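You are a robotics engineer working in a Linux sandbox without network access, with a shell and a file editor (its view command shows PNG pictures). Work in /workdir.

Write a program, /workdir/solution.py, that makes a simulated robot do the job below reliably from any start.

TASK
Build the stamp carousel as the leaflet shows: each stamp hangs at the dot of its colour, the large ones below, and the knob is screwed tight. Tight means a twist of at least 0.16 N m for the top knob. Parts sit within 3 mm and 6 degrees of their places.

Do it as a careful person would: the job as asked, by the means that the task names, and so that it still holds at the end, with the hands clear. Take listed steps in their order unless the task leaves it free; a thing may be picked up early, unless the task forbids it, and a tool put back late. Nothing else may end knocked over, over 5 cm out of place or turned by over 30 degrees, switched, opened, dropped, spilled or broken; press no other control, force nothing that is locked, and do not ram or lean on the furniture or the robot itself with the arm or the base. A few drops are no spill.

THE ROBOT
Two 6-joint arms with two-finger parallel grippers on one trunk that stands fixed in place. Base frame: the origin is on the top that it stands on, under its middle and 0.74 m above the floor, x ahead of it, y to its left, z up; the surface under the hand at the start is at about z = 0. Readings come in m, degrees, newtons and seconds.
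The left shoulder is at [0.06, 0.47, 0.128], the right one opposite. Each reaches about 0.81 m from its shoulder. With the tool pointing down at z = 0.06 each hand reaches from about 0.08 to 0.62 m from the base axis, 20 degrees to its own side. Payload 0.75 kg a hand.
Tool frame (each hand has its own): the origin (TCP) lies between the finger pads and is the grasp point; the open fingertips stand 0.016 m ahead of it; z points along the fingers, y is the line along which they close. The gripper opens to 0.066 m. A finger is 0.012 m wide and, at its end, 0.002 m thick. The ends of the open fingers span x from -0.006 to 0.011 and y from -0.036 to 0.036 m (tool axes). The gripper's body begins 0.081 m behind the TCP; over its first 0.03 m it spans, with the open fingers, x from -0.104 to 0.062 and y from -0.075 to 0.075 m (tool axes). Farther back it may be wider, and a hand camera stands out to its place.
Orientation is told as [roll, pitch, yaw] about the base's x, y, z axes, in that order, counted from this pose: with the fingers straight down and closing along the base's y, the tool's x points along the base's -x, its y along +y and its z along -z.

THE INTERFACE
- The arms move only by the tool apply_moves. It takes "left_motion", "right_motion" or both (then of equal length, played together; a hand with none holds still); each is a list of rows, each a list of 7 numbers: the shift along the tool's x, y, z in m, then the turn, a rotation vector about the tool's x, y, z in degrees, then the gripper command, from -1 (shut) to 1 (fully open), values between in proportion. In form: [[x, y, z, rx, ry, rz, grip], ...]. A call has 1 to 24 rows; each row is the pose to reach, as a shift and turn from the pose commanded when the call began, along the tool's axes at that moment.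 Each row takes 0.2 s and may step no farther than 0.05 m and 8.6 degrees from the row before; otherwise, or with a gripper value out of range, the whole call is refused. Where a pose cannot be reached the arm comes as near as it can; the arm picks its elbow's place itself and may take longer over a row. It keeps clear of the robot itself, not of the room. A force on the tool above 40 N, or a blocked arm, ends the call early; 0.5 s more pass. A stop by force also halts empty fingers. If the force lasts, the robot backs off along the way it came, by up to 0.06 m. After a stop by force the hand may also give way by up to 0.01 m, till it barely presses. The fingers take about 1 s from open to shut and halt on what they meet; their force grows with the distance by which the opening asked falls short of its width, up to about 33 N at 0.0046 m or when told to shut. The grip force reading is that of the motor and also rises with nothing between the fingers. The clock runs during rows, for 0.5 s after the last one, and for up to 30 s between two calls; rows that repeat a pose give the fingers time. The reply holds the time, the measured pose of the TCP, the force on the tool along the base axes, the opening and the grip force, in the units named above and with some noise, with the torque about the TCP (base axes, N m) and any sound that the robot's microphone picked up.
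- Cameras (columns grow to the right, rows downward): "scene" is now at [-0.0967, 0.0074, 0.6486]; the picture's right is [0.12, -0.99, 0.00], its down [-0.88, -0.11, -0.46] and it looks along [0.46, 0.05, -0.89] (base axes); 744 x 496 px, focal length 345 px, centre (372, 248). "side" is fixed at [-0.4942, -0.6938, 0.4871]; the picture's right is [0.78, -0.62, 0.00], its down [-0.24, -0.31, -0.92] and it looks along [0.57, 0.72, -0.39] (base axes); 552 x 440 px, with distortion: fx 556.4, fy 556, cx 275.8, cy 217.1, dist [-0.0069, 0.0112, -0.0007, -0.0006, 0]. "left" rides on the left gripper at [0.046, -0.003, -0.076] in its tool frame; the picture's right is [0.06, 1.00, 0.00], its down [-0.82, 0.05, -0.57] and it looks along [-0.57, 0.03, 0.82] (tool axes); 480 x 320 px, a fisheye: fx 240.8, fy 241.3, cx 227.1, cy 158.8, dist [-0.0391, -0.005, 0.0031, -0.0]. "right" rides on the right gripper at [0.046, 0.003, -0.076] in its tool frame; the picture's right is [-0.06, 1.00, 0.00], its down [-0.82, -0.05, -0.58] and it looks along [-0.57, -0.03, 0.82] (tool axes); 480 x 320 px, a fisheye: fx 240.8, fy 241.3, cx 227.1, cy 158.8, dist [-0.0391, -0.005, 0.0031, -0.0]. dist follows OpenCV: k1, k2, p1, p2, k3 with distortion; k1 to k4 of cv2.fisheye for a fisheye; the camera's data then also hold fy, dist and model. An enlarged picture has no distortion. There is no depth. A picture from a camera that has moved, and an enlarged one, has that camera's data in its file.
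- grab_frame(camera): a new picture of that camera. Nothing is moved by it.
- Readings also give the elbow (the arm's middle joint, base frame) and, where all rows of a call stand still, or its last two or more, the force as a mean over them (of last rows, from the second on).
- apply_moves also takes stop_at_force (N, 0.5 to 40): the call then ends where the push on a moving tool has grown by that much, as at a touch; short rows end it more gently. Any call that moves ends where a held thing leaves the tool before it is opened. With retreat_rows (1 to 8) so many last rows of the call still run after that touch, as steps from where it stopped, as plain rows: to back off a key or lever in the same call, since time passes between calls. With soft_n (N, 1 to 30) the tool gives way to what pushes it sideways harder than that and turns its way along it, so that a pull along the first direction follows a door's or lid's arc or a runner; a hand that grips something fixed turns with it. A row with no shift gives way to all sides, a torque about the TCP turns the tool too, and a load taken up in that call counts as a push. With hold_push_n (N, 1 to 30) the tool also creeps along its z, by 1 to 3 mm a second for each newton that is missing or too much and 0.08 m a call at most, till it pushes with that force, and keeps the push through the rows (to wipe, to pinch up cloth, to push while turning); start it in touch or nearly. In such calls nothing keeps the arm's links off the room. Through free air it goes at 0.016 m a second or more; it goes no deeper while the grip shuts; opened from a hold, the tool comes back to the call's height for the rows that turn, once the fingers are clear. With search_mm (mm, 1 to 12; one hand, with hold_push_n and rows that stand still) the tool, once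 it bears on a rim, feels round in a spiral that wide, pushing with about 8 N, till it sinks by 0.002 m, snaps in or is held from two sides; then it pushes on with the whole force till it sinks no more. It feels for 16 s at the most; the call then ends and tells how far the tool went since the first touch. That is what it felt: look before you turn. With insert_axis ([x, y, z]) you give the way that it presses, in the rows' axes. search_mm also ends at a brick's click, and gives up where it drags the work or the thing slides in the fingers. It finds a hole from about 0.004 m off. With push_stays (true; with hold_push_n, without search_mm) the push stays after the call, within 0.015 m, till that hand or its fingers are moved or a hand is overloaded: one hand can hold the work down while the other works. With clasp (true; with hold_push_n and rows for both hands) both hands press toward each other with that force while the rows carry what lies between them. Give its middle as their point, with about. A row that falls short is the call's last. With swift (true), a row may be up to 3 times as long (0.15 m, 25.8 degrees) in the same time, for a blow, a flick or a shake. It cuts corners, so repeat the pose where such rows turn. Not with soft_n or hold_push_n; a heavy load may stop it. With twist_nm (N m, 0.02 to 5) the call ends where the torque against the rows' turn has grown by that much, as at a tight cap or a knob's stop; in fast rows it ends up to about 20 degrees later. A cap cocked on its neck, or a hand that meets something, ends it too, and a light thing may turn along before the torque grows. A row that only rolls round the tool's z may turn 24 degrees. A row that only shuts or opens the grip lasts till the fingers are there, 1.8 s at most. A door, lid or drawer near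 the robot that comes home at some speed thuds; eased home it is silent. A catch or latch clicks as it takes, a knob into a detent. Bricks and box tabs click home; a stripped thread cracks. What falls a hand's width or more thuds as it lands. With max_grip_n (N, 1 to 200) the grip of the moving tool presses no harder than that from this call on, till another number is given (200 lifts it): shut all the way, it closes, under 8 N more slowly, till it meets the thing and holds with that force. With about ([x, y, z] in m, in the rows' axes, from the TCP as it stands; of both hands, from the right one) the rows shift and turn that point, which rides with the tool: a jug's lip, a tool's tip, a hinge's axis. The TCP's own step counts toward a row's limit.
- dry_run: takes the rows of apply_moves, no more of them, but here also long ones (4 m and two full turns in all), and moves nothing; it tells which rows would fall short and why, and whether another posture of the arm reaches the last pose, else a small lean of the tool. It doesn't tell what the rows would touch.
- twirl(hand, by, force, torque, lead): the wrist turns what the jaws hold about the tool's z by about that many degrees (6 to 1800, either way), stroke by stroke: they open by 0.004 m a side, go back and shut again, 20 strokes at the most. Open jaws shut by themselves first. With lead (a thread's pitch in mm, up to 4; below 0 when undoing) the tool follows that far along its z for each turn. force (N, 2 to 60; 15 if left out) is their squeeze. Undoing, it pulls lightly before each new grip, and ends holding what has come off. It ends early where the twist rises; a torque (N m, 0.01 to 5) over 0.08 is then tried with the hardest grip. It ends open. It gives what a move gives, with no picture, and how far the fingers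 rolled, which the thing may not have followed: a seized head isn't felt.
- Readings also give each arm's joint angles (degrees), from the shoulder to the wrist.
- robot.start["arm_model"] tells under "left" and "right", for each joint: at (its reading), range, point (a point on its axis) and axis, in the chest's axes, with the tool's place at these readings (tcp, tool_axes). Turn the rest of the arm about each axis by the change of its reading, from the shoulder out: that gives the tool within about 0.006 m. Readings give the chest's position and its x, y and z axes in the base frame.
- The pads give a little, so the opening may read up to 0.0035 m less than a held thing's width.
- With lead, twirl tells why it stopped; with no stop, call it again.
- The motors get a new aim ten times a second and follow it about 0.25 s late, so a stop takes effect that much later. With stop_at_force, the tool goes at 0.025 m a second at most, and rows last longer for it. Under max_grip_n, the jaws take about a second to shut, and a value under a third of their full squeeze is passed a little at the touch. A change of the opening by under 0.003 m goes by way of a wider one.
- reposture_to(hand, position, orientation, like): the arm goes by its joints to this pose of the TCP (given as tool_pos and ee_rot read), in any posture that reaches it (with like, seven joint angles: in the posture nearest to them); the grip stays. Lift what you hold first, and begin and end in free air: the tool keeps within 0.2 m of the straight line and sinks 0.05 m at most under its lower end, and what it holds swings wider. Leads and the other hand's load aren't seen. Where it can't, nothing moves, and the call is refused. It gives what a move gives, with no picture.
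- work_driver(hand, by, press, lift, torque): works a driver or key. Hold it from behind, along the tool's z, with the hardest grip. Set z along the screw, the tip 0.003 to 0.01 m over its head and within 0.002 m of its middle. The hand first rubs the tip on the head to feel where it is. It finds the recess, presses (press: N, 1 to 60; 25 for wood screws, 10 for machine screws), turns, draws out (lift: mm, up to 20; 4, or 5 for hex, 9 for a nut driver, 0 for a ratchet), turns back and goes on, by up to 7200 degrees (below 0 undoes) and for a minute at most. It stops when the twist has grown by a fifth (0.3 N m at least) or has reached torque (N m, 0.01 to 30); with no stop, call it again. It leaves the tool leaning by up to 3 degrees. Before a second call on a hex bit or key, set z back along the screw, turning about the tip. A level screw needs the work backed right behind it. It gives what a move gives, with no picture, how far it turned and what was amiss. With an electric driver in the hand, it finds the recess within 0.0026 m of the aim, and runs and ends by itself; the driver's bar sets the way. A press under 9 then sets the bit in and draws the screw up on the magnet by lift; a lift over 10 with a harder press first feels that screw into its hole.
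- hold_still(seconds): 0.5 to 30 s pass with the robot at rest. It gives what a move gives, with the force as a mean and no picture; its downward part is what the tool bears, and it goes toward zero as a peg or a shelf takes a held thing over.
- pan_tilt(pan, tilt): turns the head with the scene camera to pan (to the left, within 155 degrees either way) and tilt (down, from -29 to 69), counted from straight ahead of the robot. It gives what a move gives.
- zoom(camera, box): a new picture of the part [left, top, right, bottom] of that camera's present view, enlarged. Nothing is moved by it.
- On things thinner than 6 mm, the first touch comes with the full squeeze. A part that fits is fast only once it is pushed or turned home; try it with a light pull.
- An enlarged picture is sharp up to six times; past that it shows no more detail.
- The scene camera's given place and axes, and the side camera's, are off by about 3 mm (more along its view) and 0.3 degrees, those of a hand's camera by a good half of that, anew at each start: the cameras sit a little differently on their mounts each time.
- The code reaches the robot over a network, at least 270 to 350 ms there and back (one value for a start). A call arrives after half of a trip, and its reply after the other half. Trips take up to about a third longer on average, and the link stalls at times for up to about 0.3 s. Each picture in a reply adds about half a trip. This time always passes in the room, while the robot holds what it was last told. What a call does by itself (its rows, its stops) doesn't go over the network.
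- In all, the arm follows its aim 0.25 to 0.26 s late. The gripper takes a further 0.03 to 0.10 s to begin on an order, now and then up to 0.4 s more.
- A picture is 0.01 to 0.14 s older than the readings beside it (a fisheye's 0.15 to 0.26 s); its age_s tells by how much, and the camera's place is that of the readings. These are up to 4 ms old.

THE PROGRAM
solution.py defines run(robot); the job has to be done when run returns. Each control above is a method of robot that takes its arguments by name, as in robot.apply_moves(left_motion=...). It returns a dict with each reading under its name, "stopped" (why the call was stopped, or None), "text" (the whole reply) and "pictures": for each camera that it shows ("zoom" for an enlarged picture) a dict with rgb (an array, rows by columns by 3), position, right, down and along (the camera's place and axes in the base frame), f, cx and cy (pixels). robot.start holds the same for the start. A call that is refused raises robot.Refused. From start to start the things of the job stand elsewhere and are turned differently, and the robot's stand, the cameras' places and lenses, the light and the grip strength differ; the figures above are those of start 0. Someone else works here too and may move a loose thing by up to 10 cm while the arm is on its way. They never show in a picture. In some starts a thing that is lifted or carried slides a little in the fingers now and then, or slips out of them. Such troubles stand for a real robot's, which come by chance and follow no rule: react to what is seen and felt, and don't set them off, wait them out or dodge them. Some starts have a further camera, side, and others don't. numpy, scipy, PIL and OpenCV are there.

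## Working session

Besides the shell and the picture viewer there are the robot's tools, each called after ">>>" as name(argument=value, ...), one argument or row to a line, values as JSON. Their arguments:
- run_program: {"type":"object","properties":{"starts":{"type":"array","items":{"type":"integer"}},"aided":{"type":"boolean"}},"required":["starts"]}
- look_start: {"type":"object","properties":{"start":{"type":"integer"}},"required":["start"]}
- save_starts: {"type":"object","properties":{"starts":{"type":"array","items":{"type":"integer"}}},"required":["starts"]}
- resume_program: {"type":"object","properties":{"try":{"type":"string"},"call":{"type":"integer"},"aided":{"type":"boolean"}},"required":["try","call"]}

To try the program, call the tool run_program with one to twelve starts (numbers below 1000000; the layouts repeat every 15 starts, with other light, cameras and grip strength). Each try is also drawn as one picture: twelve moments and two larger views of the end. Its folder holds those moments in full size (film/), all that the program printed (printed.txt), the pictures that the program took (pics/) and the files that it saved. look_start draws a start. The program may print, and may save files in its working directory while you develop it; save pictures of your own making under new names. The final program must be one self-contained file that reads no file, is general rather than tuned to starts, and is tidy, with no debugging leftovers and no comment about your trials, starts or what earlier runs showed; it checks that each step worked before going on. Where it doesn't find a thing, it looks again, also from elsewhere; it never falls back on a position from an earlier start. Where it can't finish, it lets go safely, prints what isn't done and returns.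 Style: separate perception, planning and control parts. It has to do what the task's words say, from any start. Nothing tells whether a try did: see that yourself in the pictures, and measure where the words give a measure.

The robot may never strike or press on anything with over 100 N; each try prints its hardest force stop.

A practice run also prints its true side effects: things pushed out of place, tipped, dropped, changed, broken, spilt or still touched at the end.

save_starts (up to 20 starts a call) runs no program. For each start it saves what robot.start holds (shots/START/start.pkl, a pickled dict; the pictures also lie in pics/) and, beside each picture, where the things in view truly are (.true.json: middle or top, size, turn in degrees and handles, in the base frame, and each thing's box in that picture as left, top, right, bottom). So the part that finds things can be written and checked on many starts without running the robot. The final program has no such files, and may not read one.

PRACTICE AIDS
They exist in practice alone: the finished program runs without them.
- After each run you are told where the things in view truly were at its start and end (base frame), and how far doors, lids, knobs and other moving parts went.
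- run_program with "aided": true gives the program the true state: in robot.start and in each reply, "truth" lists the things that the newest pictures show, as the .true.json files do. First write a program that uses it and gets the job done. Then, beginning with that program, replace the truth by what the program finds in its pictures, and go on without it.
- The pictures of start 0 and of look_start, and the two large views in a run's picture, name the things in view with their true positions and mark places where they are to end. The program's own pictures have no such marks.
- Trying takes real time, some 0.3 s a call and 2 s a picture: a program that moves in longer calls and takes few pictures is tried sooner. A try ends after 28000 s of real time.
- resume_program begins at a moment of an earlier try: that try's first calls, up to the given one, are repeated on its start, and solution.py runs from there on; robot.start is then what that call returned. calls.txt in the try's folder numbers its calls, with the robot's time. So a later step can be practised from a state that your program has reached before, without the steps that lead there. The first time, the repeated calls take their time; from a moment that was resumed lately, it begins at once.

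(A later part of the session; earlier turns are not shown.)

>>> run_program(
  starts=[1,2,3,4,5,6,7,8,9,10,12,13],
  aided=true,
)

```text
start 1: the program ran to its end; ended at 575 s after 377 calls; force stops 0; side effects: none; picture: runs/033_start1/film.png
truly, at the start (base frame, m): carousel foot middle [0.138, -0.006, 0.09], turned -77.0 degrees; short sleeve middle [0.201, 0.15, 0.032], turned -83.0 degrees; large wheel middle [0.131, 0.268, 0.018], turned -58.0 degrees; large stamp middle [0.137, -0.222, 0.035], turned -91.0 degrees; large stamp middle [0.006, -0.279, 0.035], turned -91.0 degrees; large stamp middle [0.071, -0.338, 0.035], turned -91.0 degrees; large stamp middle [0.202, -0.164, 0.035], turned -91.0 degrees; large stamp middle [0.072, -0.163, 0.035], turned -91.0 degrees; large stamp middle [0.201, -0.281, 0.035], turned -91.0 degrees; large stamp middle [0.007, -0.221, 0.035], turned -91.0 degrees; large stamp middle [0.136, -0.281, 0.035], turned -91.0 degrees; long sleeve middle [0.14, 0.141, 0.037], turned -83.0 degrees; small wheel middle [0.025, 0.161, 0.018], turned -58.0 degrees; small stamp middle [0.006, -0.338, 0.035], turned -91.0 degrees; small stamp middle [0.072, -0.221, 0.035], turned -91.0 degrees; small stamp middle [0.007, -0.162, 0.035], turned -91.0 degrees
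truly, at the end (base frame, m): carousel foot middle [0.138, -0.006, 0.09], turned -77.0 degrees; short sleeve middle [0.139, -0.006, 0.046], turned -97.0 degrees; large wheel middle [0.139, -0.006, 0.08], turned -120.0 degrees; large stamp middle [0.081, 0.027, 0.069], turned 140.0 degrees; large stamp middle [0.074, -0.023, 0.069], turned 156.0 degrees; large stamp middle [0.105, -0.063, 0.069], turned 14.0 degrees; large stamp middle [0.156, -0.07, 0.069], turned -78.0 degrees; large stamp middle [0.196, -0.038, 0.069], turned -54.0 degrees; large stamp middle [0.202, 0.012, 0.069], turned 26.0 degrees; large stamp middle [0.172, 0.053, 0.069], turned 23.0 degrees; large stamp middle [0.121, 0.058, 0.069], turned 89.0 degrees; long sleeve middle [0.138, -0.006, 0.119], turned -90.0 degrees; small wheel middle [0.138, -0.006, 0.158], turned -51.0 degrees; small stamp middle [0.006, -0.338, 0.035], turned -91.0 degrees; small stamp middle [0.072, -0.221, 0.035], turned -91.0 degrees; small stamp middle [0.007, -0.162, 0.035], turned -91.0 degrees
Setback: the large wheel slipped out of the left hand
Setback: the small wheel slipped out of the left hand
Setback: the small wheel slipped out of the left hand
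The carousel is built, its knob tight.

start 2: the program ran to its end; ended at 557 s after 270 calls; force stops 0; side effects: none; picture: runs/033_start2/film.png
truly, at the start (base frame, m): carousel foot middle [0.16, -0.04, 0.09], turned -93.0 degrees; short sleeve middle [0.188, 0.142, 0.032], turned -94.0 degrees; large wheel middle [0.141, 0.272, 0.018], turned -69.0 degrees; large stamp middle [0.143, -0.217, 0.035], turned -88.0 degrees; large stamp middle [0.015, -0.279, 0.035], turned -88.0 degrees; large stamp middle [0.081, -0.335, 0.035], turned -88.0 degrees; large stamp middle [0.206, -0.156, 0.035], turned -88.0 degrees; large stamp middle [0.076, -0.16, 0.035], turned -88.0 degrees; large stamp middle [0.21, -0.273, 0.035], turned -88.0 degrees; large stamp middle [0.013, -0.22, 0.035], turned -88.0 degrees; large stamp middle [0.145, -0.275, 0.035], turned -88.0 degrees; long sleeve middle [0.126, 0.145, 0.037], turned -94.0 degrees; small wheel middle [0.017, 0.187, 0.018], turned -69.0 degrees; small stamp middle [0.016, -0.337, 0.035], turned -88.0 degrees; small stamp middle [0.078, -0.219, 0.035], turned -88.0 degrees; small stamp middle [0.011, -0.162, 0.035], turned -88.0 degrees
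truly, at the end (base frame, m): carousel foot middle [0.159, -0.04, 0.09], turned -93.0 degrees; short sleeve middle [0.16, -0.04, 0.046], turned -102.0 degrees; large wheel middle [0.199, 0.202, 0.026], turned -100.0 degrees; large stamp middle [0.143, -0.217, 0.035], turned -88.0 degrees; large stamp middle [0.015, -0.279, 0.035], turned -88.0 degrees; large stamp middle [0.081, -0.335, 0.035], turned -88.0 degrees; large stamp middle [0.206, -0.156, 0.035], turned -88.0 degrees; large stamp middle [0.076, -0.16, 0.035], turned -88.0 degrees; large stamp middle [0.21, -0.273, 0.035], turned -88.0 degrees; large stamp middle [0.013, -0.22, 0.035], turned -88.0 degrees; large stamp middle [0.145, -0.275, 0.035], turned -88.0 degrees; long sleeve middle [0.126, 0.146, 0.037], turned -92.0 degrees; small wheel middle [0.017, 0.188, 0.018], turned -69.0 degrees; small stamp middle [0.016, -0.337, 0.035], turned -88.0 degrees; small stamp middle [0.078, -0.219, 0.035], turned -88.0 degrees; small stamp middle [0.011, -0.162, 0.035], turned -88.0 degrees
Setback: the large wheel slipped out of the left hand
Setback: the large wheel is nowhere to be seen
Setback: the large wheel is nowhere to be seen
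Setback: the large wheel is nowhere to be seen
Not done: putting on the large wheel; hanging the red large stamp, orange large stamp, yellow large stamp, green large stamp, teal large stamp, blue large stamp, purple large stamp, pink large stamp; checking the large wheel; putting on the long sleeve; putting on the small wheel; hanging the white small stamp, red small stamp, yellow small stamp, green small stamp, blue small stamp; checking the small wheel; putting on the knob; tightening the knob.

start 3: the program ran to its end; ended at 773 s after 241 calls; force stops 0; side effects: none; picture: runs/033_start3/film.png
truly, at the start (base frame, m): carousel foot middle [0.131, 0.017, 0.09], turned -82.0 degrees; short sleeve middle [0.211, 0.17, 0.032], turned -81.0 degrees; large wheel middle [0.137, 0.286, 0.018], turned -56.0 degrees; large stamp middle [0.137, -0.195, 0.035], turned -84.0 degrees; large stamp middle [0.014, -0.266, 0.035], turned -84.0 degrees; large stamp middle [0.084, -0.317, 0.035], turned -84.0 degrees; large stamp middle [0.196, -0.13, 0.035], turned -84.0 degrees; large stamp middle [0.067, -0.143, 0.035], turned -84.0 degrees; large stamp middle [0.208, -0.246, 0.035], turned -84.0 degrees; large stamp middle [0.008, -0.207, 0.035], turned -84.0 degrees; large stamp middle [0.143, -0.253, 0.035], turned -84.0 degrees; long sleeve middle [0.15, 0.159, 0.037], turned -81.0 degrees; small wheel middle [0.035, 0.176, 0.018], turned -56.0 degrees; small stamp middle [0.019, -0.324, 0.035], turned -84.0 degrees; small stamp middle [0.073, -0.201, 0.035], turned -84.0 degrees; small stamp middle [0.002, -0.149, 0.035], turned -84.0 degrees
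truly, at the end (base frame, m): carousel foot middle [0.131, 0.017, 0.09], turned -82.0 degrees; short sleeve middle [0.131, 0.017, 0.046], turned -103.0 degrees; large wheel middle [0.16, 0.215, 0.054], turned -54.0 degrees; large stamp middle [0.137, -0.195, 0.035], turned -84.0 degrees; large stamp middle [0.014, -0.266, 0.035], turned -84.0 degrees; large stamp middle [0.084, -0.317, 0.035], turned -84.0 degrees; large stamp middle [0.196, -0.13, 0.035], turned -84.0 degrees; large stamp middle [0.067, -0.143, 0.035], turned -84.0 degrees; large stamp middle [0.208, -0.246, 0.035], turned -84.0 degrees; large stamp middle [0.008, -0.207, 0.035], turned -84.0 degrees; large stamp middle [0.143, -0.253, 0.035], turned -84.0 degrees; long sleeve middle [0.15, 0.16, 0.037], turned -81.0 degrees; small wheel middle [0.035, 0.177, 0.018], turned -56.0 degrees; small stamp middle [0.019, -0.324, 0.035], turned -84.0 degrees; small stamp middle [0.073, -0.201, 0.035], turned -84.0 degrees; small stamp middle [0.002, -0.149, 0.035], turned -84.0 degrees
Setback: the large wheel slipped out of the left hand
Setback: the large wheel is nowhere to be seen
Setback: the large wheel is nowhere to be seen
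Setback: the large wheel is nowhere to be seen
Not done: putting on the large wheel; hanging the red large stamp, orange large stamp, yellow large stamp, green large stamp, teal large stamp, blue large stamp, purple large stamp, pink large stamp; checking the large wheel; putting on the long sleeve; putting on the small wheel; hanging the white small stamp, red small stamp, yellow small stamp, green small stamp, blue small stamp; checking the small wheel; putting on the knob; tightening the knob.

start 4: the program ran to its end; ended at 941 s after 500 calls; force stops 0; side effects: none; picture: runs/033_start4/film.png
truly, at the start (base frame, m): carousel foot middle [0.149, 0.024, 0.09], turned -95.0 degrees; short sleeve middle [0.211, 0.172, 0.032], turned -88.0 degrees; large wheel middle [0.151, 0.296, 0.018], turned -63.0 degrees; large stamp middle [0.13, -0.216, 0.035], turned -93.0 degrees; large stamp middle [-0.003, -0.268, 0.035], turned -93.0 degrees; large stamp middle [0.059, -0.33, 0.035], turned -93.0 degrees; large stamp middle [0.198, -0.161, 0.035], turned -93.0 degrees; large stamp middle [0.068, -0.155, 0.035], turned -93.0 degrees; large stamp middle [0.192, -0.278, 0.035], turned -93.0 degrees; large stamp middle [0.0, -0.21, 0.035], turned -93.0 degrees; large stamp middle [0.127, -0.275, 0.035], turned -93.0 degrees; long sleeve middle [0.149, 0.168, 0.037], turned -88.0 degrees; small wheel middle [0.036, 0.198, 0.018], turned -63.0 degrees; small stamp middle [-0.006, -0.326, 0.035], turned -93.0 degrees; small stamp middle [0.065, -0.213, 0.035], turned -93.0 degrees; small stamp middle [0.003, -0.151, 0.035], turned -93.0 degrees
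truly, at the end (base frame, m): carousel foot middle [0.149, 0.024, 0.09], turned -95.0 degrees; short sleeve middle [0.149, 0.024, 0.046], turned -96.0 degrees; large wheel middle [0.149, 0.024, 0.08], turned -167.0 degrees; large stamp middle [0.134, 0.089, 0.069], turned 90.0 degrees; large stamp middle [0.093, 0.06, 0.069], turned 102.0 degrees; large stamp middle [0.083, 0.01, 0.069], turned -165.0 degrees; large stamp middle [0.114, -0.032, 0.069], turned -76.0 degrees; large stamp middle [0.164, -0.04, 0.069], turned -104.0 degrees; large stamp middle [0.205, -0.011, 0.069], turned -26.0 degrees; large stamp middle [0.214, 0.039, 0.069], turned -28.0 degrees; large stamp middle [0.184, 0.08, 0.069], turned 48.0 degrees; long sleeve middle [0.149, 0.024, 0.119], turned -101.0 degrees; small wheel middle [0.03, 0.123, 0.01], turned 99.0 degrees; small stamp middle [-0.006, -0.326, 0.035], turned -93.0 degrees; small stamp middle [0.065, -0.213, 0.035], turned -93.0 degrees; small stamp middle [0.003, -0.151, 0.035], turned -93.0 degrees
Setback: the large wheel slipped out of the left hand
Setback: the small wheel slipped out of the left hand
Setback: the small wheel is nowhere to be seen
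Setback: the small wheel is nowhere to be seen
Setback: the small wheel is nowhere to be seen
Not done: putting on the small wheel; hanging the white small stamp, red small stamp, yellow small stamp, green small stamp, blue small stamp; checking the small wheel; putting on the knob; tightening the knob.

start 5: the program ran to its end; ended at 567 s after 358 calls; force stops 0; side effects: none; picture: runs/033_start5/film.png
truly, at the start (base frame, m): carousel foot middle [0.138, 0.009, 0.09], turned -109.0 degrees; short sleeve middle [0.202, 0.169, 0.032], turned -88.0 degrees; large wheel middle [0.141, 0.292, 0.018], turned -63.0 degrees; large stamp middle [0.154, -0.211, 0.035], turned -91.0 degrees; large stamp middle [0.023, -0.269, 0.035], turned -91.0 degrees; large stamp middle [0.088, -0.328, 0.035], turned -91.0 degrees; large stamp middle [0.22, -0.154, 0.035], turned -91.0 degrees; large stamp middle [0.09, -0.152, 0.035], turned -91.0 degrees; large stamp middle [0.218, -0.271, 0.035], turned -91.0 degrees; large stamp middle [0.024, -0.21, 0.035], turned -91.0 degrees; large stamp middle [0.153, -0.27, 0.035], turned -91.0 degrees; long sleeve middle [0.14, 0.164, 0.037], turned -88.0 degrees; small wheel middle [0.027, 0.193, 0.018], turned -63.0 degrees; small stamp middle [0.023, -0.327, 0.035], turned -91.0 degrees; small stamp middle [0.089, -0.211, 0.035], turned -91.0 degrees; small stamp middle [0.025, -0.152, 0.035], turned -91.0 degrees
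truly, at the end (base frame, m): carousel foot middle [0.138, 0.009, 0.09], turned -109.0 degrees; short sleeve middle [0.139, 0.01, 0.046], turned -98.0 degrees; large wheel middle [0.139, 0.01, 0.08], turned -125.0 degrees; large stamp middle [0.084, 0.048, 0.069], turned 141.0 degrees; large stamp middle [0.073, -0.002, 0.069], turned 155.0 degrees; large stamp middle [0.101, -0.045, 0.069], turned 20.0 degrees; large stamp middle [0.15, -0.056, 0.069], turned -76.0 degrees; large stamp middle [0.193, -0.029, 0.069], turned -52.0 degrees; large stamp middle [0.204, 0.021, 0.069], turned 24.0 degrees; large stamp middle [0.177, 0.064, 0.069], turned 23.0 degrees; large stamp middle [0.127, 0.076, 0.069], turned 108.0 degrees; long sleeve middle [0.138, 0.01, 0.119], turned -103.0 degrees; small wheel middle [0.138, 0.01, 0.158], turned -49.0 degrees; small stamp middle [0.023, -0.327, 0.035], turned -91.0 degrees; small stamp middle [0.089, -0.211, 0.035], turned -91.0 degrees; small stamp middle [0.024, -0.152, 0.035], turned -91.0 degrees
Setback: the large wheel slipped out of the left hand
Setback: the small wheel slipped out of the left hand
The carousel is built, its knob tight.

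start 6: the program ran to its end; ended at 903 s after 494 calls; force stops 0; side effects: none; picture: runs/033_start6/film.png
truly, at the start (base frame, m): carousel foot middle [0.145, -0.037, 0.09], turned -83.0 degrees; short sleeve middle [0.199, 0.141, 0.032], turned -92.0 degrees; large wheel middle [0.147, 0.269, 0.018], turned -67.0 degrees; large stamp middle [0.154, -0.229, 0.035], turned -92.0 degrees; large stamp middle [0.022, -0.283, 0.035], turned -92.0 degrees; large stamp middle [0.085, -0.344, 0.035], turned -92.0 degrees; large stamp middle [0.221, -0.173, 0.035], turned -92.0 degrees; large stamp middle [0.091, -0.168, 0.035], turned -92.0 degrees; large stamp middle [0.217, -0.29, 0.035], turned -92.0 degrees; large stamp middle [0.024, -0.224, 0.035], turned -92.0 degrees; large stamp middle [0.152, -0.287, 0.035], turned -92.0 degrees; long sleeve middle [0.137, 0.141, 0.037], turned -92.0 degrees; small wheel middle [0.026, 0.178, 0.018], turned -67.0 degrees; small stamp middle [0.02, -0.341, 0.035], turned -92.0 degrees; small stamp middle [0.089, -0.227, 0.035], turned -92.0 degrees; small stamp middle [0.026, -0.166, 0.035], turned -92.0 degrees
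truly, at the end (base frame, m): carousel foot middle [0.145, -0.037, 0.09], turned -83.0 degrees; short sleeve middle [0.145, -0.037, 0.046], turned -87.0 degrees; large wheel middle [0.145, -0.037, 0.08], turned -169.0 degrees; large stamp middle [0.132, 0.028, 0.069], turned 94.0 degrees; large stamp middle [0.09, 0.0, 0.069], turned 108.0 degrees; large stamp middle [0.079, -0.049, 0.069], turned 84.0 degrees; large stamp middle [0.108, -0.092, 0.069], turned -71.0 degrees; large stamp middle [0.157, -0.102, 0.069], turned -116.0 degrees; large stamp middle [0.2, -0.075, 0.069], turned -37.0 degrees; large stamp middle [0.21, -0.024, 0.069], turned -41.0 degrees; large stamp middle [0.182, 0.018, 0.069], turned 40.0 degrees; long sleeve middle [0.144, -0.038, 0.119], turned -98.0 degrees; small wheel middle [0.07, 0.07, 0.01], turned -60.0 degrees; small stamp middle [0.02, -0.341, 0.035], turned -92.0 degrees; small stamp middle [0.089, -0.227, 0.035], turned -92.0 degrees; small stamp middle [0.026, -0.166, 0.035], turned -92.0 degrees
Setback: the large wheel slipped out of the left hand
Setback: the small wheel slipped out of the left hand
Setback: the small wheel is nowhere to be seen
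Setback: the small wheel is nowhere to be seen
Setback: the small wheel is nowhere to be seen
Not done: putting on the small wheel; hanging the white small stamp, red small stamp, yellow small stamp, green small stamp, blue small stamp; checking the small wheel; putting on the knob; tightening the knob.

start 7: the program ran to its end; ended at 542 s after 359 calls; force stops 0; side effects: none; picture: runs/033_start7/film.png
truly, at the start (base frame, m): carousel foot middle [0.162, -0.022, 0.09], turned -85.0 degrees; short sleeve middle [0.196, 0.152, 0.032], turned -89.0 degrees; large wheel middle [0.137, 0.277, 0.018], turned -64.0 degrees; large stamp middle [0.147, -0.206, 0.035], turned -89.0 degrees; large stamp middle [0.018, -0.266, 0.035], turned -89.0 degrees; large stamp middle [0.084, -0.324, 0.035], turned -89.0 degrees; large stamp middle [0.211, -0.146, 0.035], turned -89.0 degrees; large stamp middle [0.081, -0.148, 0.035], turned -89.0 degrees; large stamp middle [0.213, -0.263, 0.035], turned -89.0 degrees; large stamp middle [0.017, -0.208, 0.035], turned -89.0 degrees; large stamp middle [0.148, -0.264, 0.035], turned -89.0 degrees; long sleeve middle [0.134, 0.149, 0.037], turned -89.0 degrees; small wheel middle [0.022, 0.18, 0.018], turned -64.0 degrees; small stamp middle [0.019, -0.325, 0.035], turned -89.0 degrees; small stamp middle [0.082, -0.207, 0.035], turned -89.0 degrees; small stamp middle [0.016, -0.149, 0.035], turned -89.0 degrees
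truly, at the end (base frame, m): carousel foot middle [0.162, -0.022, 0.09], turned -85.0 degrees; short sleeve middle [0.162, -0.022, 0.046], turned -82.0 degrees; large wheel middle [0.162, -0.022, 0.08], turned -123.0 degrees; large stamp middle [0.106, 0.015, 0.069], turned 138.0 degrees; large stamp middle [0.096, -0.035, 0.069], turned 153.0 degrees; large stamp middle [0.126, -0.077, 0.069], turned -90.0 degrees; large stamp middle [0.176, -0.087, 0.069], turned -80.0 degrees; large stamp middle [0.218, -0.058, 0.069], turned -55.0 degrees; large stamp middle [0.227, -0.008, 0.069], turned 26.0 degrees; large stamp middle [0.198, 0.034, 0.069], turned 21.0 degrees; large stamp middle [0.148, 0.043, 0.069], turned 99.0 degrees; long sleeve middle [0.162, -0.022, 0.119], turned -94.0 degrees; small wheel middle [0.162, -0.022, 0.158], turned -46.0 degrees; small stamp middle [0.019, -0.325, 0.035], turned -89.0 degrees; small stamp middle [0.082, -0.207, 0.035], turned -89.0 degrees; small stamp middle [0.016, -0.149, 0.035], turned -89.0 degrees
Setback: the large wheel slipped out of the left hand
Setback: the small wheel slipped out of the left hand
The carousel is built, its knob tight.

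start 8: the program ran to its end; ended at 1030 s after 541 calls; force stops 0; side effects: none; picture: runs/033_start8/film.png
truly, at the start (base frame, m): carousel foot middle [0.173, 0.015, 0.09], turned -81.0 degrees; short sleeve middle [0.213, 0.153, 0.032], turned -85.0 degrees; large wheel middle [0.146, 0.274, 0.018], turned -60.0 degrees; large stamp middle [0.128, -0.205, 0.035], turned -84.0 degrees; large stamp middle [0.004, -0.275, 0.035], turned -84.0 degrees; large stamp middle [0.074, -0.327, 0.035], turned -84.0 degrees; large stamp middle [0.187, -0.14, 0.035], turned -84.0 degrees; large stamp middle [0.058, -0.153, 0.035], turned -84.0 degrees; large stamp middle [0.198, -0.257, 0.035], turned -84.0 degrees; large stamp middle [-0.002, -0.217, 0.035], turned -84.0 degrees; large stamp middle [0.133, -0.263, 0.035], turned -84.0 degrees; long sleeve middle [0.152, 0.146, 0.037], turned -85.0 degrees; small wheel middle [0.037, 0.17, 0.018], turned -60.0 degrees; small stamp middle [0.01, -0.334, 0.035], turned -84.0 degrees; small stamp middle [0.063, -0.211, 0.035], turned -84.0 degrees; small stamp middle [-0.007, -0.159, 0.035], turned -84.0 degrees
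truly, at the end (base frame, m): carousel foot middle [0.173, 0.015, 0.09], turned -81.0 degrees; short sleeve middle [0.173, 0.015, 0.046], turned -103.0 degrees; large wheel middle [0.174, 0.015, 0.08], turned 11.0 degrees; large stamp middle [0.186, -0.051, 0.069], turned -86.0 degrees; large stamp middle [0.229, -0.023, 0.069], turned -20.0 degrees; large stamp middle [0.239, 0.027, 0.069], turned 49.0 degrees; large stamp middle [0.212, 0.07, 0.069], turned 107.0 degrees; large stamp middle [0.162, 0.08, 0.069], turned 131.0 degrees; large stamp middle [0.119, 0.053, 0.069], turned -150.0 degrees; large stamp middle [0.108, 0.003, 0.069], turned -155.0 degrees; large stamp middle [0.136, -0.04, 0.069], turned -72.0 degrees; long sleeve middle [0.174, 0.015, 0.119], turned -96.0 degrees; small wheel middle [0.065, 0.129, 0.018], turned 88.0 degrees; small stamp middle [0.01, -0.334, 0.035], turned -84.0 degrees; small stamp middle [0.063, -0.211, 0.035], turned -84.0 degrees; small stamp middle [-0.007, -0.159, 0.035], turned -84.0 degrees
Setback: the large wheel slipped out of the left hand
Setback: the small wheel slipped out of the left hand
Setback: the small wheel is nowhere to be seen
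Setback: the small wheel is nowhere to be seen
Setback: the small wheel is nowhere to be seen
Not done: putting on the small wheel; hanging the white small stamp, red small stamp, yellow small stamp, green small stamp, blue small stamp; checking the small wheel; putting on the knob; tightening the knob.

start 9: the program ran to its end; ended at 549 s after 367 calls; force stops 0; side effects: none; picture: runs/033_start9/film.png
truly, at the start (base frame, m): carousel foot middle [0.16, -0.045, 0.09], turned -102.0 degrees; short sleeve middle [0.218, 0.176, 0.032], turned -80.0 degrees; large wheel middle [0.14, 0.291, 0.018], turned -55.0 degrees; large stamp middle [0.142, -0.231, 0.035], turned -90.0 degrees; large stamp middle [0.012, -0.289, 0.035], turned -90.0 degrees; large stamp middle [0.077, -0.347, 0.035], turned -90.0 degrees; large stamp middle [0.207, -0.172, 0.035], turned -90.0 degrees; large stamp middle [0.077, -0.172, 0.035], turned -90.0 degrees; large stamp middle [0.207, -0.289, 0.035], turned -90.0 degrees; large stamp middle [0.012, -0.23, 0.035], turned -90.0 degrees; large stamp middle [0.142, -0.289, 0.035], turned -90.0 degrees; long sleeve middle [0.157, 0.163, 0.037], turned -80.0 degrees; small wheel middle [0.041, 0.177, 0.018], turned -55.0 degrees; small stamp middle [0.012, -0.348, 0.035], turned -90.0 degrees; small stamp middle [0.077, -0.231, 0.035], turned -90.0 degrees; small stamp middle [0.012, -0.172, 0.035], turned -90.0 degrees
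truly, at the end (base frame, m): carousel foot middle [0.16, -0.045, 0.09], turned -102.0 degrees; short sleeve middle [0.16, -0.045, 0.046], turned -96.0 degrees; large wheel middle [0.16, -0.045, 0.08], turned -126.0 degrees; large stamp middle [0.106, -0.006, 0.069], turned 136.0 degrees; large stamp middle [0.094, -0.055, 0.069], turned 150.0 degrees; large stamp middle [0.122, -0.099, 0.069], turned -1.0 degrees; large stamp middle [0.171, -0.11, 0.069], turned -93.0 degrees; large stamp middle [0.214, -0.083, 0.069], turned -59.0 degrees; large stamp middle [0.225, -0.035, 0.069], turned 21.0 degrees; large stamp middle [0.199, 0.009, 0.069], turned 17.0 degrees; large stamp middle [0.149, 0.021, 0.069], turned 97.0 degrees; long sleeve middle [0.16, -0.045, 0.119], turned -87.0 degrees; small wheel middle [0.16, -0.045, 0.158], turned -41.0 degrees; small stamp middle [0.012, -0.347, 0.035], turned -90.0 degrees; small stamp middle [0.077, -0.23, 0.035], turned -90.0 degrees; small stamp middle [0.012, -0.172, 0.035], turned -90.0 degrees
Setback: the large wheel slipped out of the left hand
Setback: the green large stamp is not where it was
Setback: the small wheel slipped out of the left hand
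The carousel is built, its knob tight.

start 10: the program ran to its end; ended at 557 s after 350 calls; force stops 0; side effects: none; picture: runs/033_start10/film.png
truly, at the start (base frame, m): carousel foot middle [0.155, -0.007, 0.09], turned -70.0 degrees; short sleeve middle [0.201, 0.135, 0.032], turned -88.0 degrees; large wheel middle [0.142, 0.26, 0.018], turned -63.0 degrees; large stamp middle [0.153, -0.22, 0.035], turned -88.0 degrees; large stamp middle [0.025, -0.284, 0.035], turned -88.0 degrees; large stamp middle [0.092, -0.34, 0.035], turned -88.0 degrees; large stamp middle [0.215, -0.159, 0.035], turned -88.0 degrees; large stamp middle [0.086, -0.165, 0.035], turned -88.0 degrees; large stamp middle [0.22, -0.276, 0.035], turned -88.0 degrees; large stamp middle [0.023, -0.225, 0.035], turned -88.0 degrees; large stamp middle [0.155, -0.279, 0.035], turned -88.0 degrees; long sleeve middle [0.139, 0.132, 0.037], turned -88.0 degrees; small wheel middle [0.026, 0.163, 0.018], turned -63.0 degrees; small stamp middle [0.027, -0.342, 0.035], turned -88.0 degrees; small stamp middle [0.088, -0.223, 0.035], turned -88.0 degrees; small stamp middle [0.021, -0.167, 0.035], turned -88.0 degrees
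truly, at the end (base frame, m): carousel foot middle [0.155, -0.007, 0.09], turned -70.0 degrees; short sleeve middle [0.155, -0.007, 0.046], turned -94.0 degrees; large wheel middle [0.155, -0.007, 0.08], turned -169.0 degrees; large stamp middle [0.143, 0.059, 0.069], turned 98.0 degrees; large stamp middle [0.1, 0.031, 0.069], turned 112.0 degrees; large stamp middle [0.089, -0.019, 0.069], turned 59.0 degrees; large stamp middle [0.118, -0.061, 0.069], turned -69.0 degrees; large stamp middle [0.168, -0.072, 0.069], turned -97.0 degrees; large stamp middle [0.21, -0.044, 0.069], turned -17.0 degrees; large stamp middle [0.22, 0.006, 0.069], turned -6.0 degrees; large stamp middle [0.192, 0.048, 0.069], turned 60.0 degrees; long sleeve middle [0.154, -0.007, 0.119], turned -93.0 degrees; small wheel middle [0.155, -0.007, 0.158], turned -48.0 degrees; small stamp middle [0.027, -0.342, 0.035], turned -88.0 degrees; small stamp middle [0.088, -0.223, 0.035], turned -88.0 degrees; small stamp middle [0.021, -0.167, 0.035], turned -88.0 degrees
Setback: the large wheel slipped out of the left hand
Setback: the small wheel slipped out of the left hand
The carousel is built, its knob tight.

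start 12: the program ran to its end; ended at 491 s after 242 calls; force stops 0; side effects: none; picture: runs/033_start12/film.png
truly, at the start (base frame, m): carousel foot middle [0.147, -0.023, 0.09], turned -107.0 degrees; short sleeve middle [0.191, 0.164, 0.032], turned -95.0 degrees; large wheel middle [0.145, 0.294, 0.018], turned -70.0 degrees; large stamp middle [0.137, -0.217, 0.035], turned -85.0 degrees; large stamp middle [0.013, -0.287, 0.035], turned -85.0 degrees; large stamp middle [0.083, -0.339, 0.035], turned -85.0 degrees; large stamp middle [0.196, -0.152, 0.035], turned -85.0 degrees; large stamp middle [0.067, -0.165, 0.035], turned -85.0 degrees; large stamp middle [0.207, -0.269, 0.035], turned -85.0 degrees; large stamp middle [0.007, -0.229, 0.035], turned -85.0 degrees; large stamp middle [0.142, -0.275, 0.035], turned -85.0 degrees; long sleeve middle [0.129, 0.167, 0.037], turned -95.0 degrees; small wheel middle [0.02, 0.21, 0.018], turned -70.0 degrees; small stamp middle [0.018, -0.346, 0.035], turned -85.0 degrees; small stamp middle [0.072, -0.223, 0.035], turned -85.0 degrees; small stamp middle [0.002, -0.171, 0.035], turned -85.0 degrees
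truly, at the end (base frame, m): carousel foot middle [0.147, -0.023, 0.09], turned -107.0 degrees; short sleeve middle [0.147, -0.023, 0.046], turned -103.0 degrees; large wheel middle [0.207, 0.16, 0.044], turned -73.0 degrees; large stamp middle [0.137, -0.217, 0.035], turned -85.0 degrees; large stamp middle [0.013, -0.287, 0.035], turned -85.0 degrees; large stamp middle [0.083, -0.339, 0.035], turned -85.0 degrees; large stamp middle [0.196, -0.152, 0.035], turned -85.0 degrees; large stamp middle [0.067, -0.165, 0.035], turned -85.0 degrees; large stamp middle [0.207, -0.269, 0.035], turned -85.0 degrees; large stamp middle [0.007, -0.229, 0.035], turned -85.0 degrees; large stamp middle [0.142, -0.275, 0.035], turned -85.0 degrees; long sleeve middle [0.127, 0.169, 0.037], turned -95.0 degrees; small wheel middle [0.018, 0.211, 0.018], turned -69.0 degrees; small stamp middle [0.018, -0.346, 0.035], turned -85.0 degrees; small stamp middle [0.072, -0.223, 0.035], turned -85.0 degrees; small stamp middle [0.002, -0.171, 0.035], turned -85.0 degrees
Setback: the large wheel slipped out of the left hand
Setback: the large wheel is nowhere to be seen
Setback: the large wheel is nowhere to be seen
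Setback: the large wheel is nowhere to be seen
Not done: putting on the large wheel; hanging the red large stamp, orange large stamp, yellow large stamp, green large stamp, teal large stamp, blue large stamp, purple large stamp, pink large stamp; checking the large wheel; putting on the long sleeve; putting on the small wheel; hanging the white small stamp, red small stamp, yellow small stamp, green small stamp, blue small stamp; checking the small wheel; putting on the knob; tightening the knob.

start 13: the program ran to its end; ended at 610 s after 373 calls; force stops 0; side effects: none; picture: runs/033_start13/film.png
truly, at the start (base frame, m): carousel foot middle [0.143, 0.009, 0.09], turned -61.0 degrees; short sleeve middle [0.195, 0.165, 0.032], turned -92.0 degrees; large wheel middle [0.143, 0.293, 0.018], turned -67.0 degrees; large stamp middle [0.145, -0.223, 0.035], turned -88.0 degrees; large stamp middle [0.017, -0.286, 0.035], turned -88.0 degrees; large stamp middle [0.083, -0.342, 0.035], turned -88.0 degrees; large stamp middle [0.208, -0.163, 0.035], turned -88.0 degrees; large stamp middle [0.078, -0.167, 0.035], turned -88.0 degrees; large stamp middle [0.211, -0.28, 0.035], turned -88.0 degrees; large stamp middle [0.015, -0.227, 0.035], turned -88.0 degrees; large stamp middle [0.146, -0.282, 0.035], turned -88.0 degrees; long sleeve middle [0.133, 0.165, 0.037], turned -92.0 degrees; small wheel middle [0.023, 0.202, 0.018], turned -67.0 degrees; small stamp middle [0.018, -0.344, 0.035], turned -88.0 degrees; small stamp middle [0.08, -0.225, 0.035], turned -88.0 degrees; small stamp middle [0.013, -0.169, 0.035], turned -88.0 degrees
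truly, at the end (base frame, m): carousel foot middle [0.143, 0.009, 0.09], turned -62.0 degrees; short sleeve middle [0.143, 0.009, 0.046], turned -106.0 degrees; large wheel middle [0.143, 0.009, 0.08], turned -28.0 degrees; large stamp middle [0.112, -0.049, 0.069], turned -76.0 degrees; large stamp middle [0.162, -0.054, 0.069], turned -117.0 degrees; large stamp middle [0.202, -0.022, 0.069], turned 116.0 degrees; large stamp middle [0.206, 0.029, 0.069], turned 69.0 degrees; large stamp middle [0.174, 0.068, 0.069], turned 88.0 degrees; large stamp middle [0.124, 0.073, 0.069], turned 169.0 degrees; large stamp middle [0.084, 0.04, 0.069], turned 165.0 degrees; large stamp middle [0.079, -0.01, 0.069], turned -116.0 degrees; long sleeve middle [0.142, 0.009, 0.119], turned -93.0 degrees; small wheel middle [0.143, 0.009, 0.158], turned -59.0 degrees; small stamp middle [0.018, -0.344, 0.035], turned -88.0 degrees; small stamp middle [0.08, -0.225, 0.035], turned -88.0 degrees; small stamp middle [0.013, -0.169, 0.035], turned -88.0 degrees
Setback: the large wheel slipped out of the left hand
Setback: the small wheel slipped out of the left hand
The carousel is built, its knob tight.
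```

```bash
cd /workdir; ls; ls runs | tail -15; wc -l src/*.py; cat dev/t23.py; cat dev/e16.py
```

```text
__pycache__
dev
mk
mont.py
old
pics
runs
shots
solution.py
src
start0
032_start66
032_start68
032_start69
033_start1
033_start10
033_start12
033_start13
033_start2
033_start3
033_start4
033_start5
033_start6
033_start7
033_start8
033_start9
   138 src/10_geometry.py
    51 src/20_chain.py
   212 src/30_shapes.py
   156 src/35_parts.py
   230 src/40_views.py
   164 src/45_belief.py
   385 src/50_survey.py
   303 src/60_planning.py
   168 src/70_arm.py
   224 src/75_handling.py
   316 src/80_steps.py
   117 src/90_job.py
  2464 total
from lib import *
import re,time
from PIL import Image
ims=[]
for n,nm in (('019_start35','large'),('019_start36','small'),('028_start6','large'),('028_start8','small')):
    R=Run(n); L=open(R.dir+'/log.txt').read()
    c=int(re.search(r'the %s wheel slipped.*?\[(\d+) \d+s\] == recover'%nm,L,re.S)[1]); j=state(R,c); w=j.world; part=getattr(w,nm+'_wheel')
    ks=[k for k in R.kw if k>c and R.kw[k]['camera']=='scene'][:22]
    T=[t for k in ks for t in R.calls[k][2]['truth'] if nm+' wheel' in t['name']][0]; ctr=np.array(T['centre'])
    def mk(k):
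        v=View(R.pic(k),w.overhead); v.pose=w.overhead.pose; return v
    v=min((mk(k) for k in ks if R.pic(k)['f']<1500),key=lambda v:norm(v.project(ctr)-v.size/2))
    t=time.time(); best=[]
    m0=World.merit
    def m(v,p,f): r=m0(v,p,f); best.append((r,f)); return r
    w.merit=m
    w.spot(v,[part],flat(ctr)+UP*(.004 if ctr[2]<.07 else .074),.16)
    r,f=max(best,key=lambda x:x[0])
    print(n,'lost',part.lost,'%.2f'%r,np.round((f.pose(part.shape.middle)-ctr)*1e3),'tilt %.0f true %s'%(f.pose.tilt/DEG,T['tilt']),len(best),'%.1fs'%(time.time()-t))
    im=draw(v,f); u=v.project(ctr); rr=int(.11*v.focal[0]/norm(ctr-v.pose.p)); ims.append(cv2.resize(cv2.getRectSubPix(im,(2*rr,2*rr),tuple(map(float,u))),(400,400)))
Image.fromarray(np.hstack(ims)).save('/workdir/pics/a.png')


def experiment(job):
    rng=np.random.default_rng(int(np.asarray(_S['robot'].start['left_wrist_force']).dot([1e3,1e4,1e5])+_S['robot'].start['left_tool_pos'][0]*1e7)%2**31)
    fate={p.name:(chance(p.name)>rng.random(),0.15+0.6*rng.random()) for p in job.world.kit}
    follow=Arm.follow; travel=Arm.travel; rows=Arm.rows; flag=[0]
    def tr(self,*a,**k):
        flag[0]=1
        try: return travel(self,*a,**k)
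        finally: flag[0]=0
    def fo(self,path,**k):
        p=self.load
        if flag[0] and p and fate[p.name][0] and len(path)>2:
            n=int(fate[p.name][1]*len(path)); fate[p.name]=(0,0)
            log('  >> INJECT',p.name,P(self.tool.pose_at(path[n])@p.local))
            def ro(self,c):
                r=rows(self,c)
                for x in r[self.hand+'_motion'][-3:]: x[6]=2*(p.kind.grip_width+6)/66-1
                return r
            Arm.rows=ro
            try: follow(self,path[:n+2])
            finally: Arm.rows=rows
        return follow(self,path,**k)
    Arm.follow=fo; Arm.travel=tr
    job.MOST_IDLE_STEPS=4
    while not job.world.small_wheel.fitted and fate is not None:
        left=job.steps_left
        job.__class__.steps_left=lambda s,f=job.__class__.steps_left: (x for x in f(s) if not s.world.small_wheel.fitted)
        job.run(); break
chance=lambda n: 'wheel' in n
```

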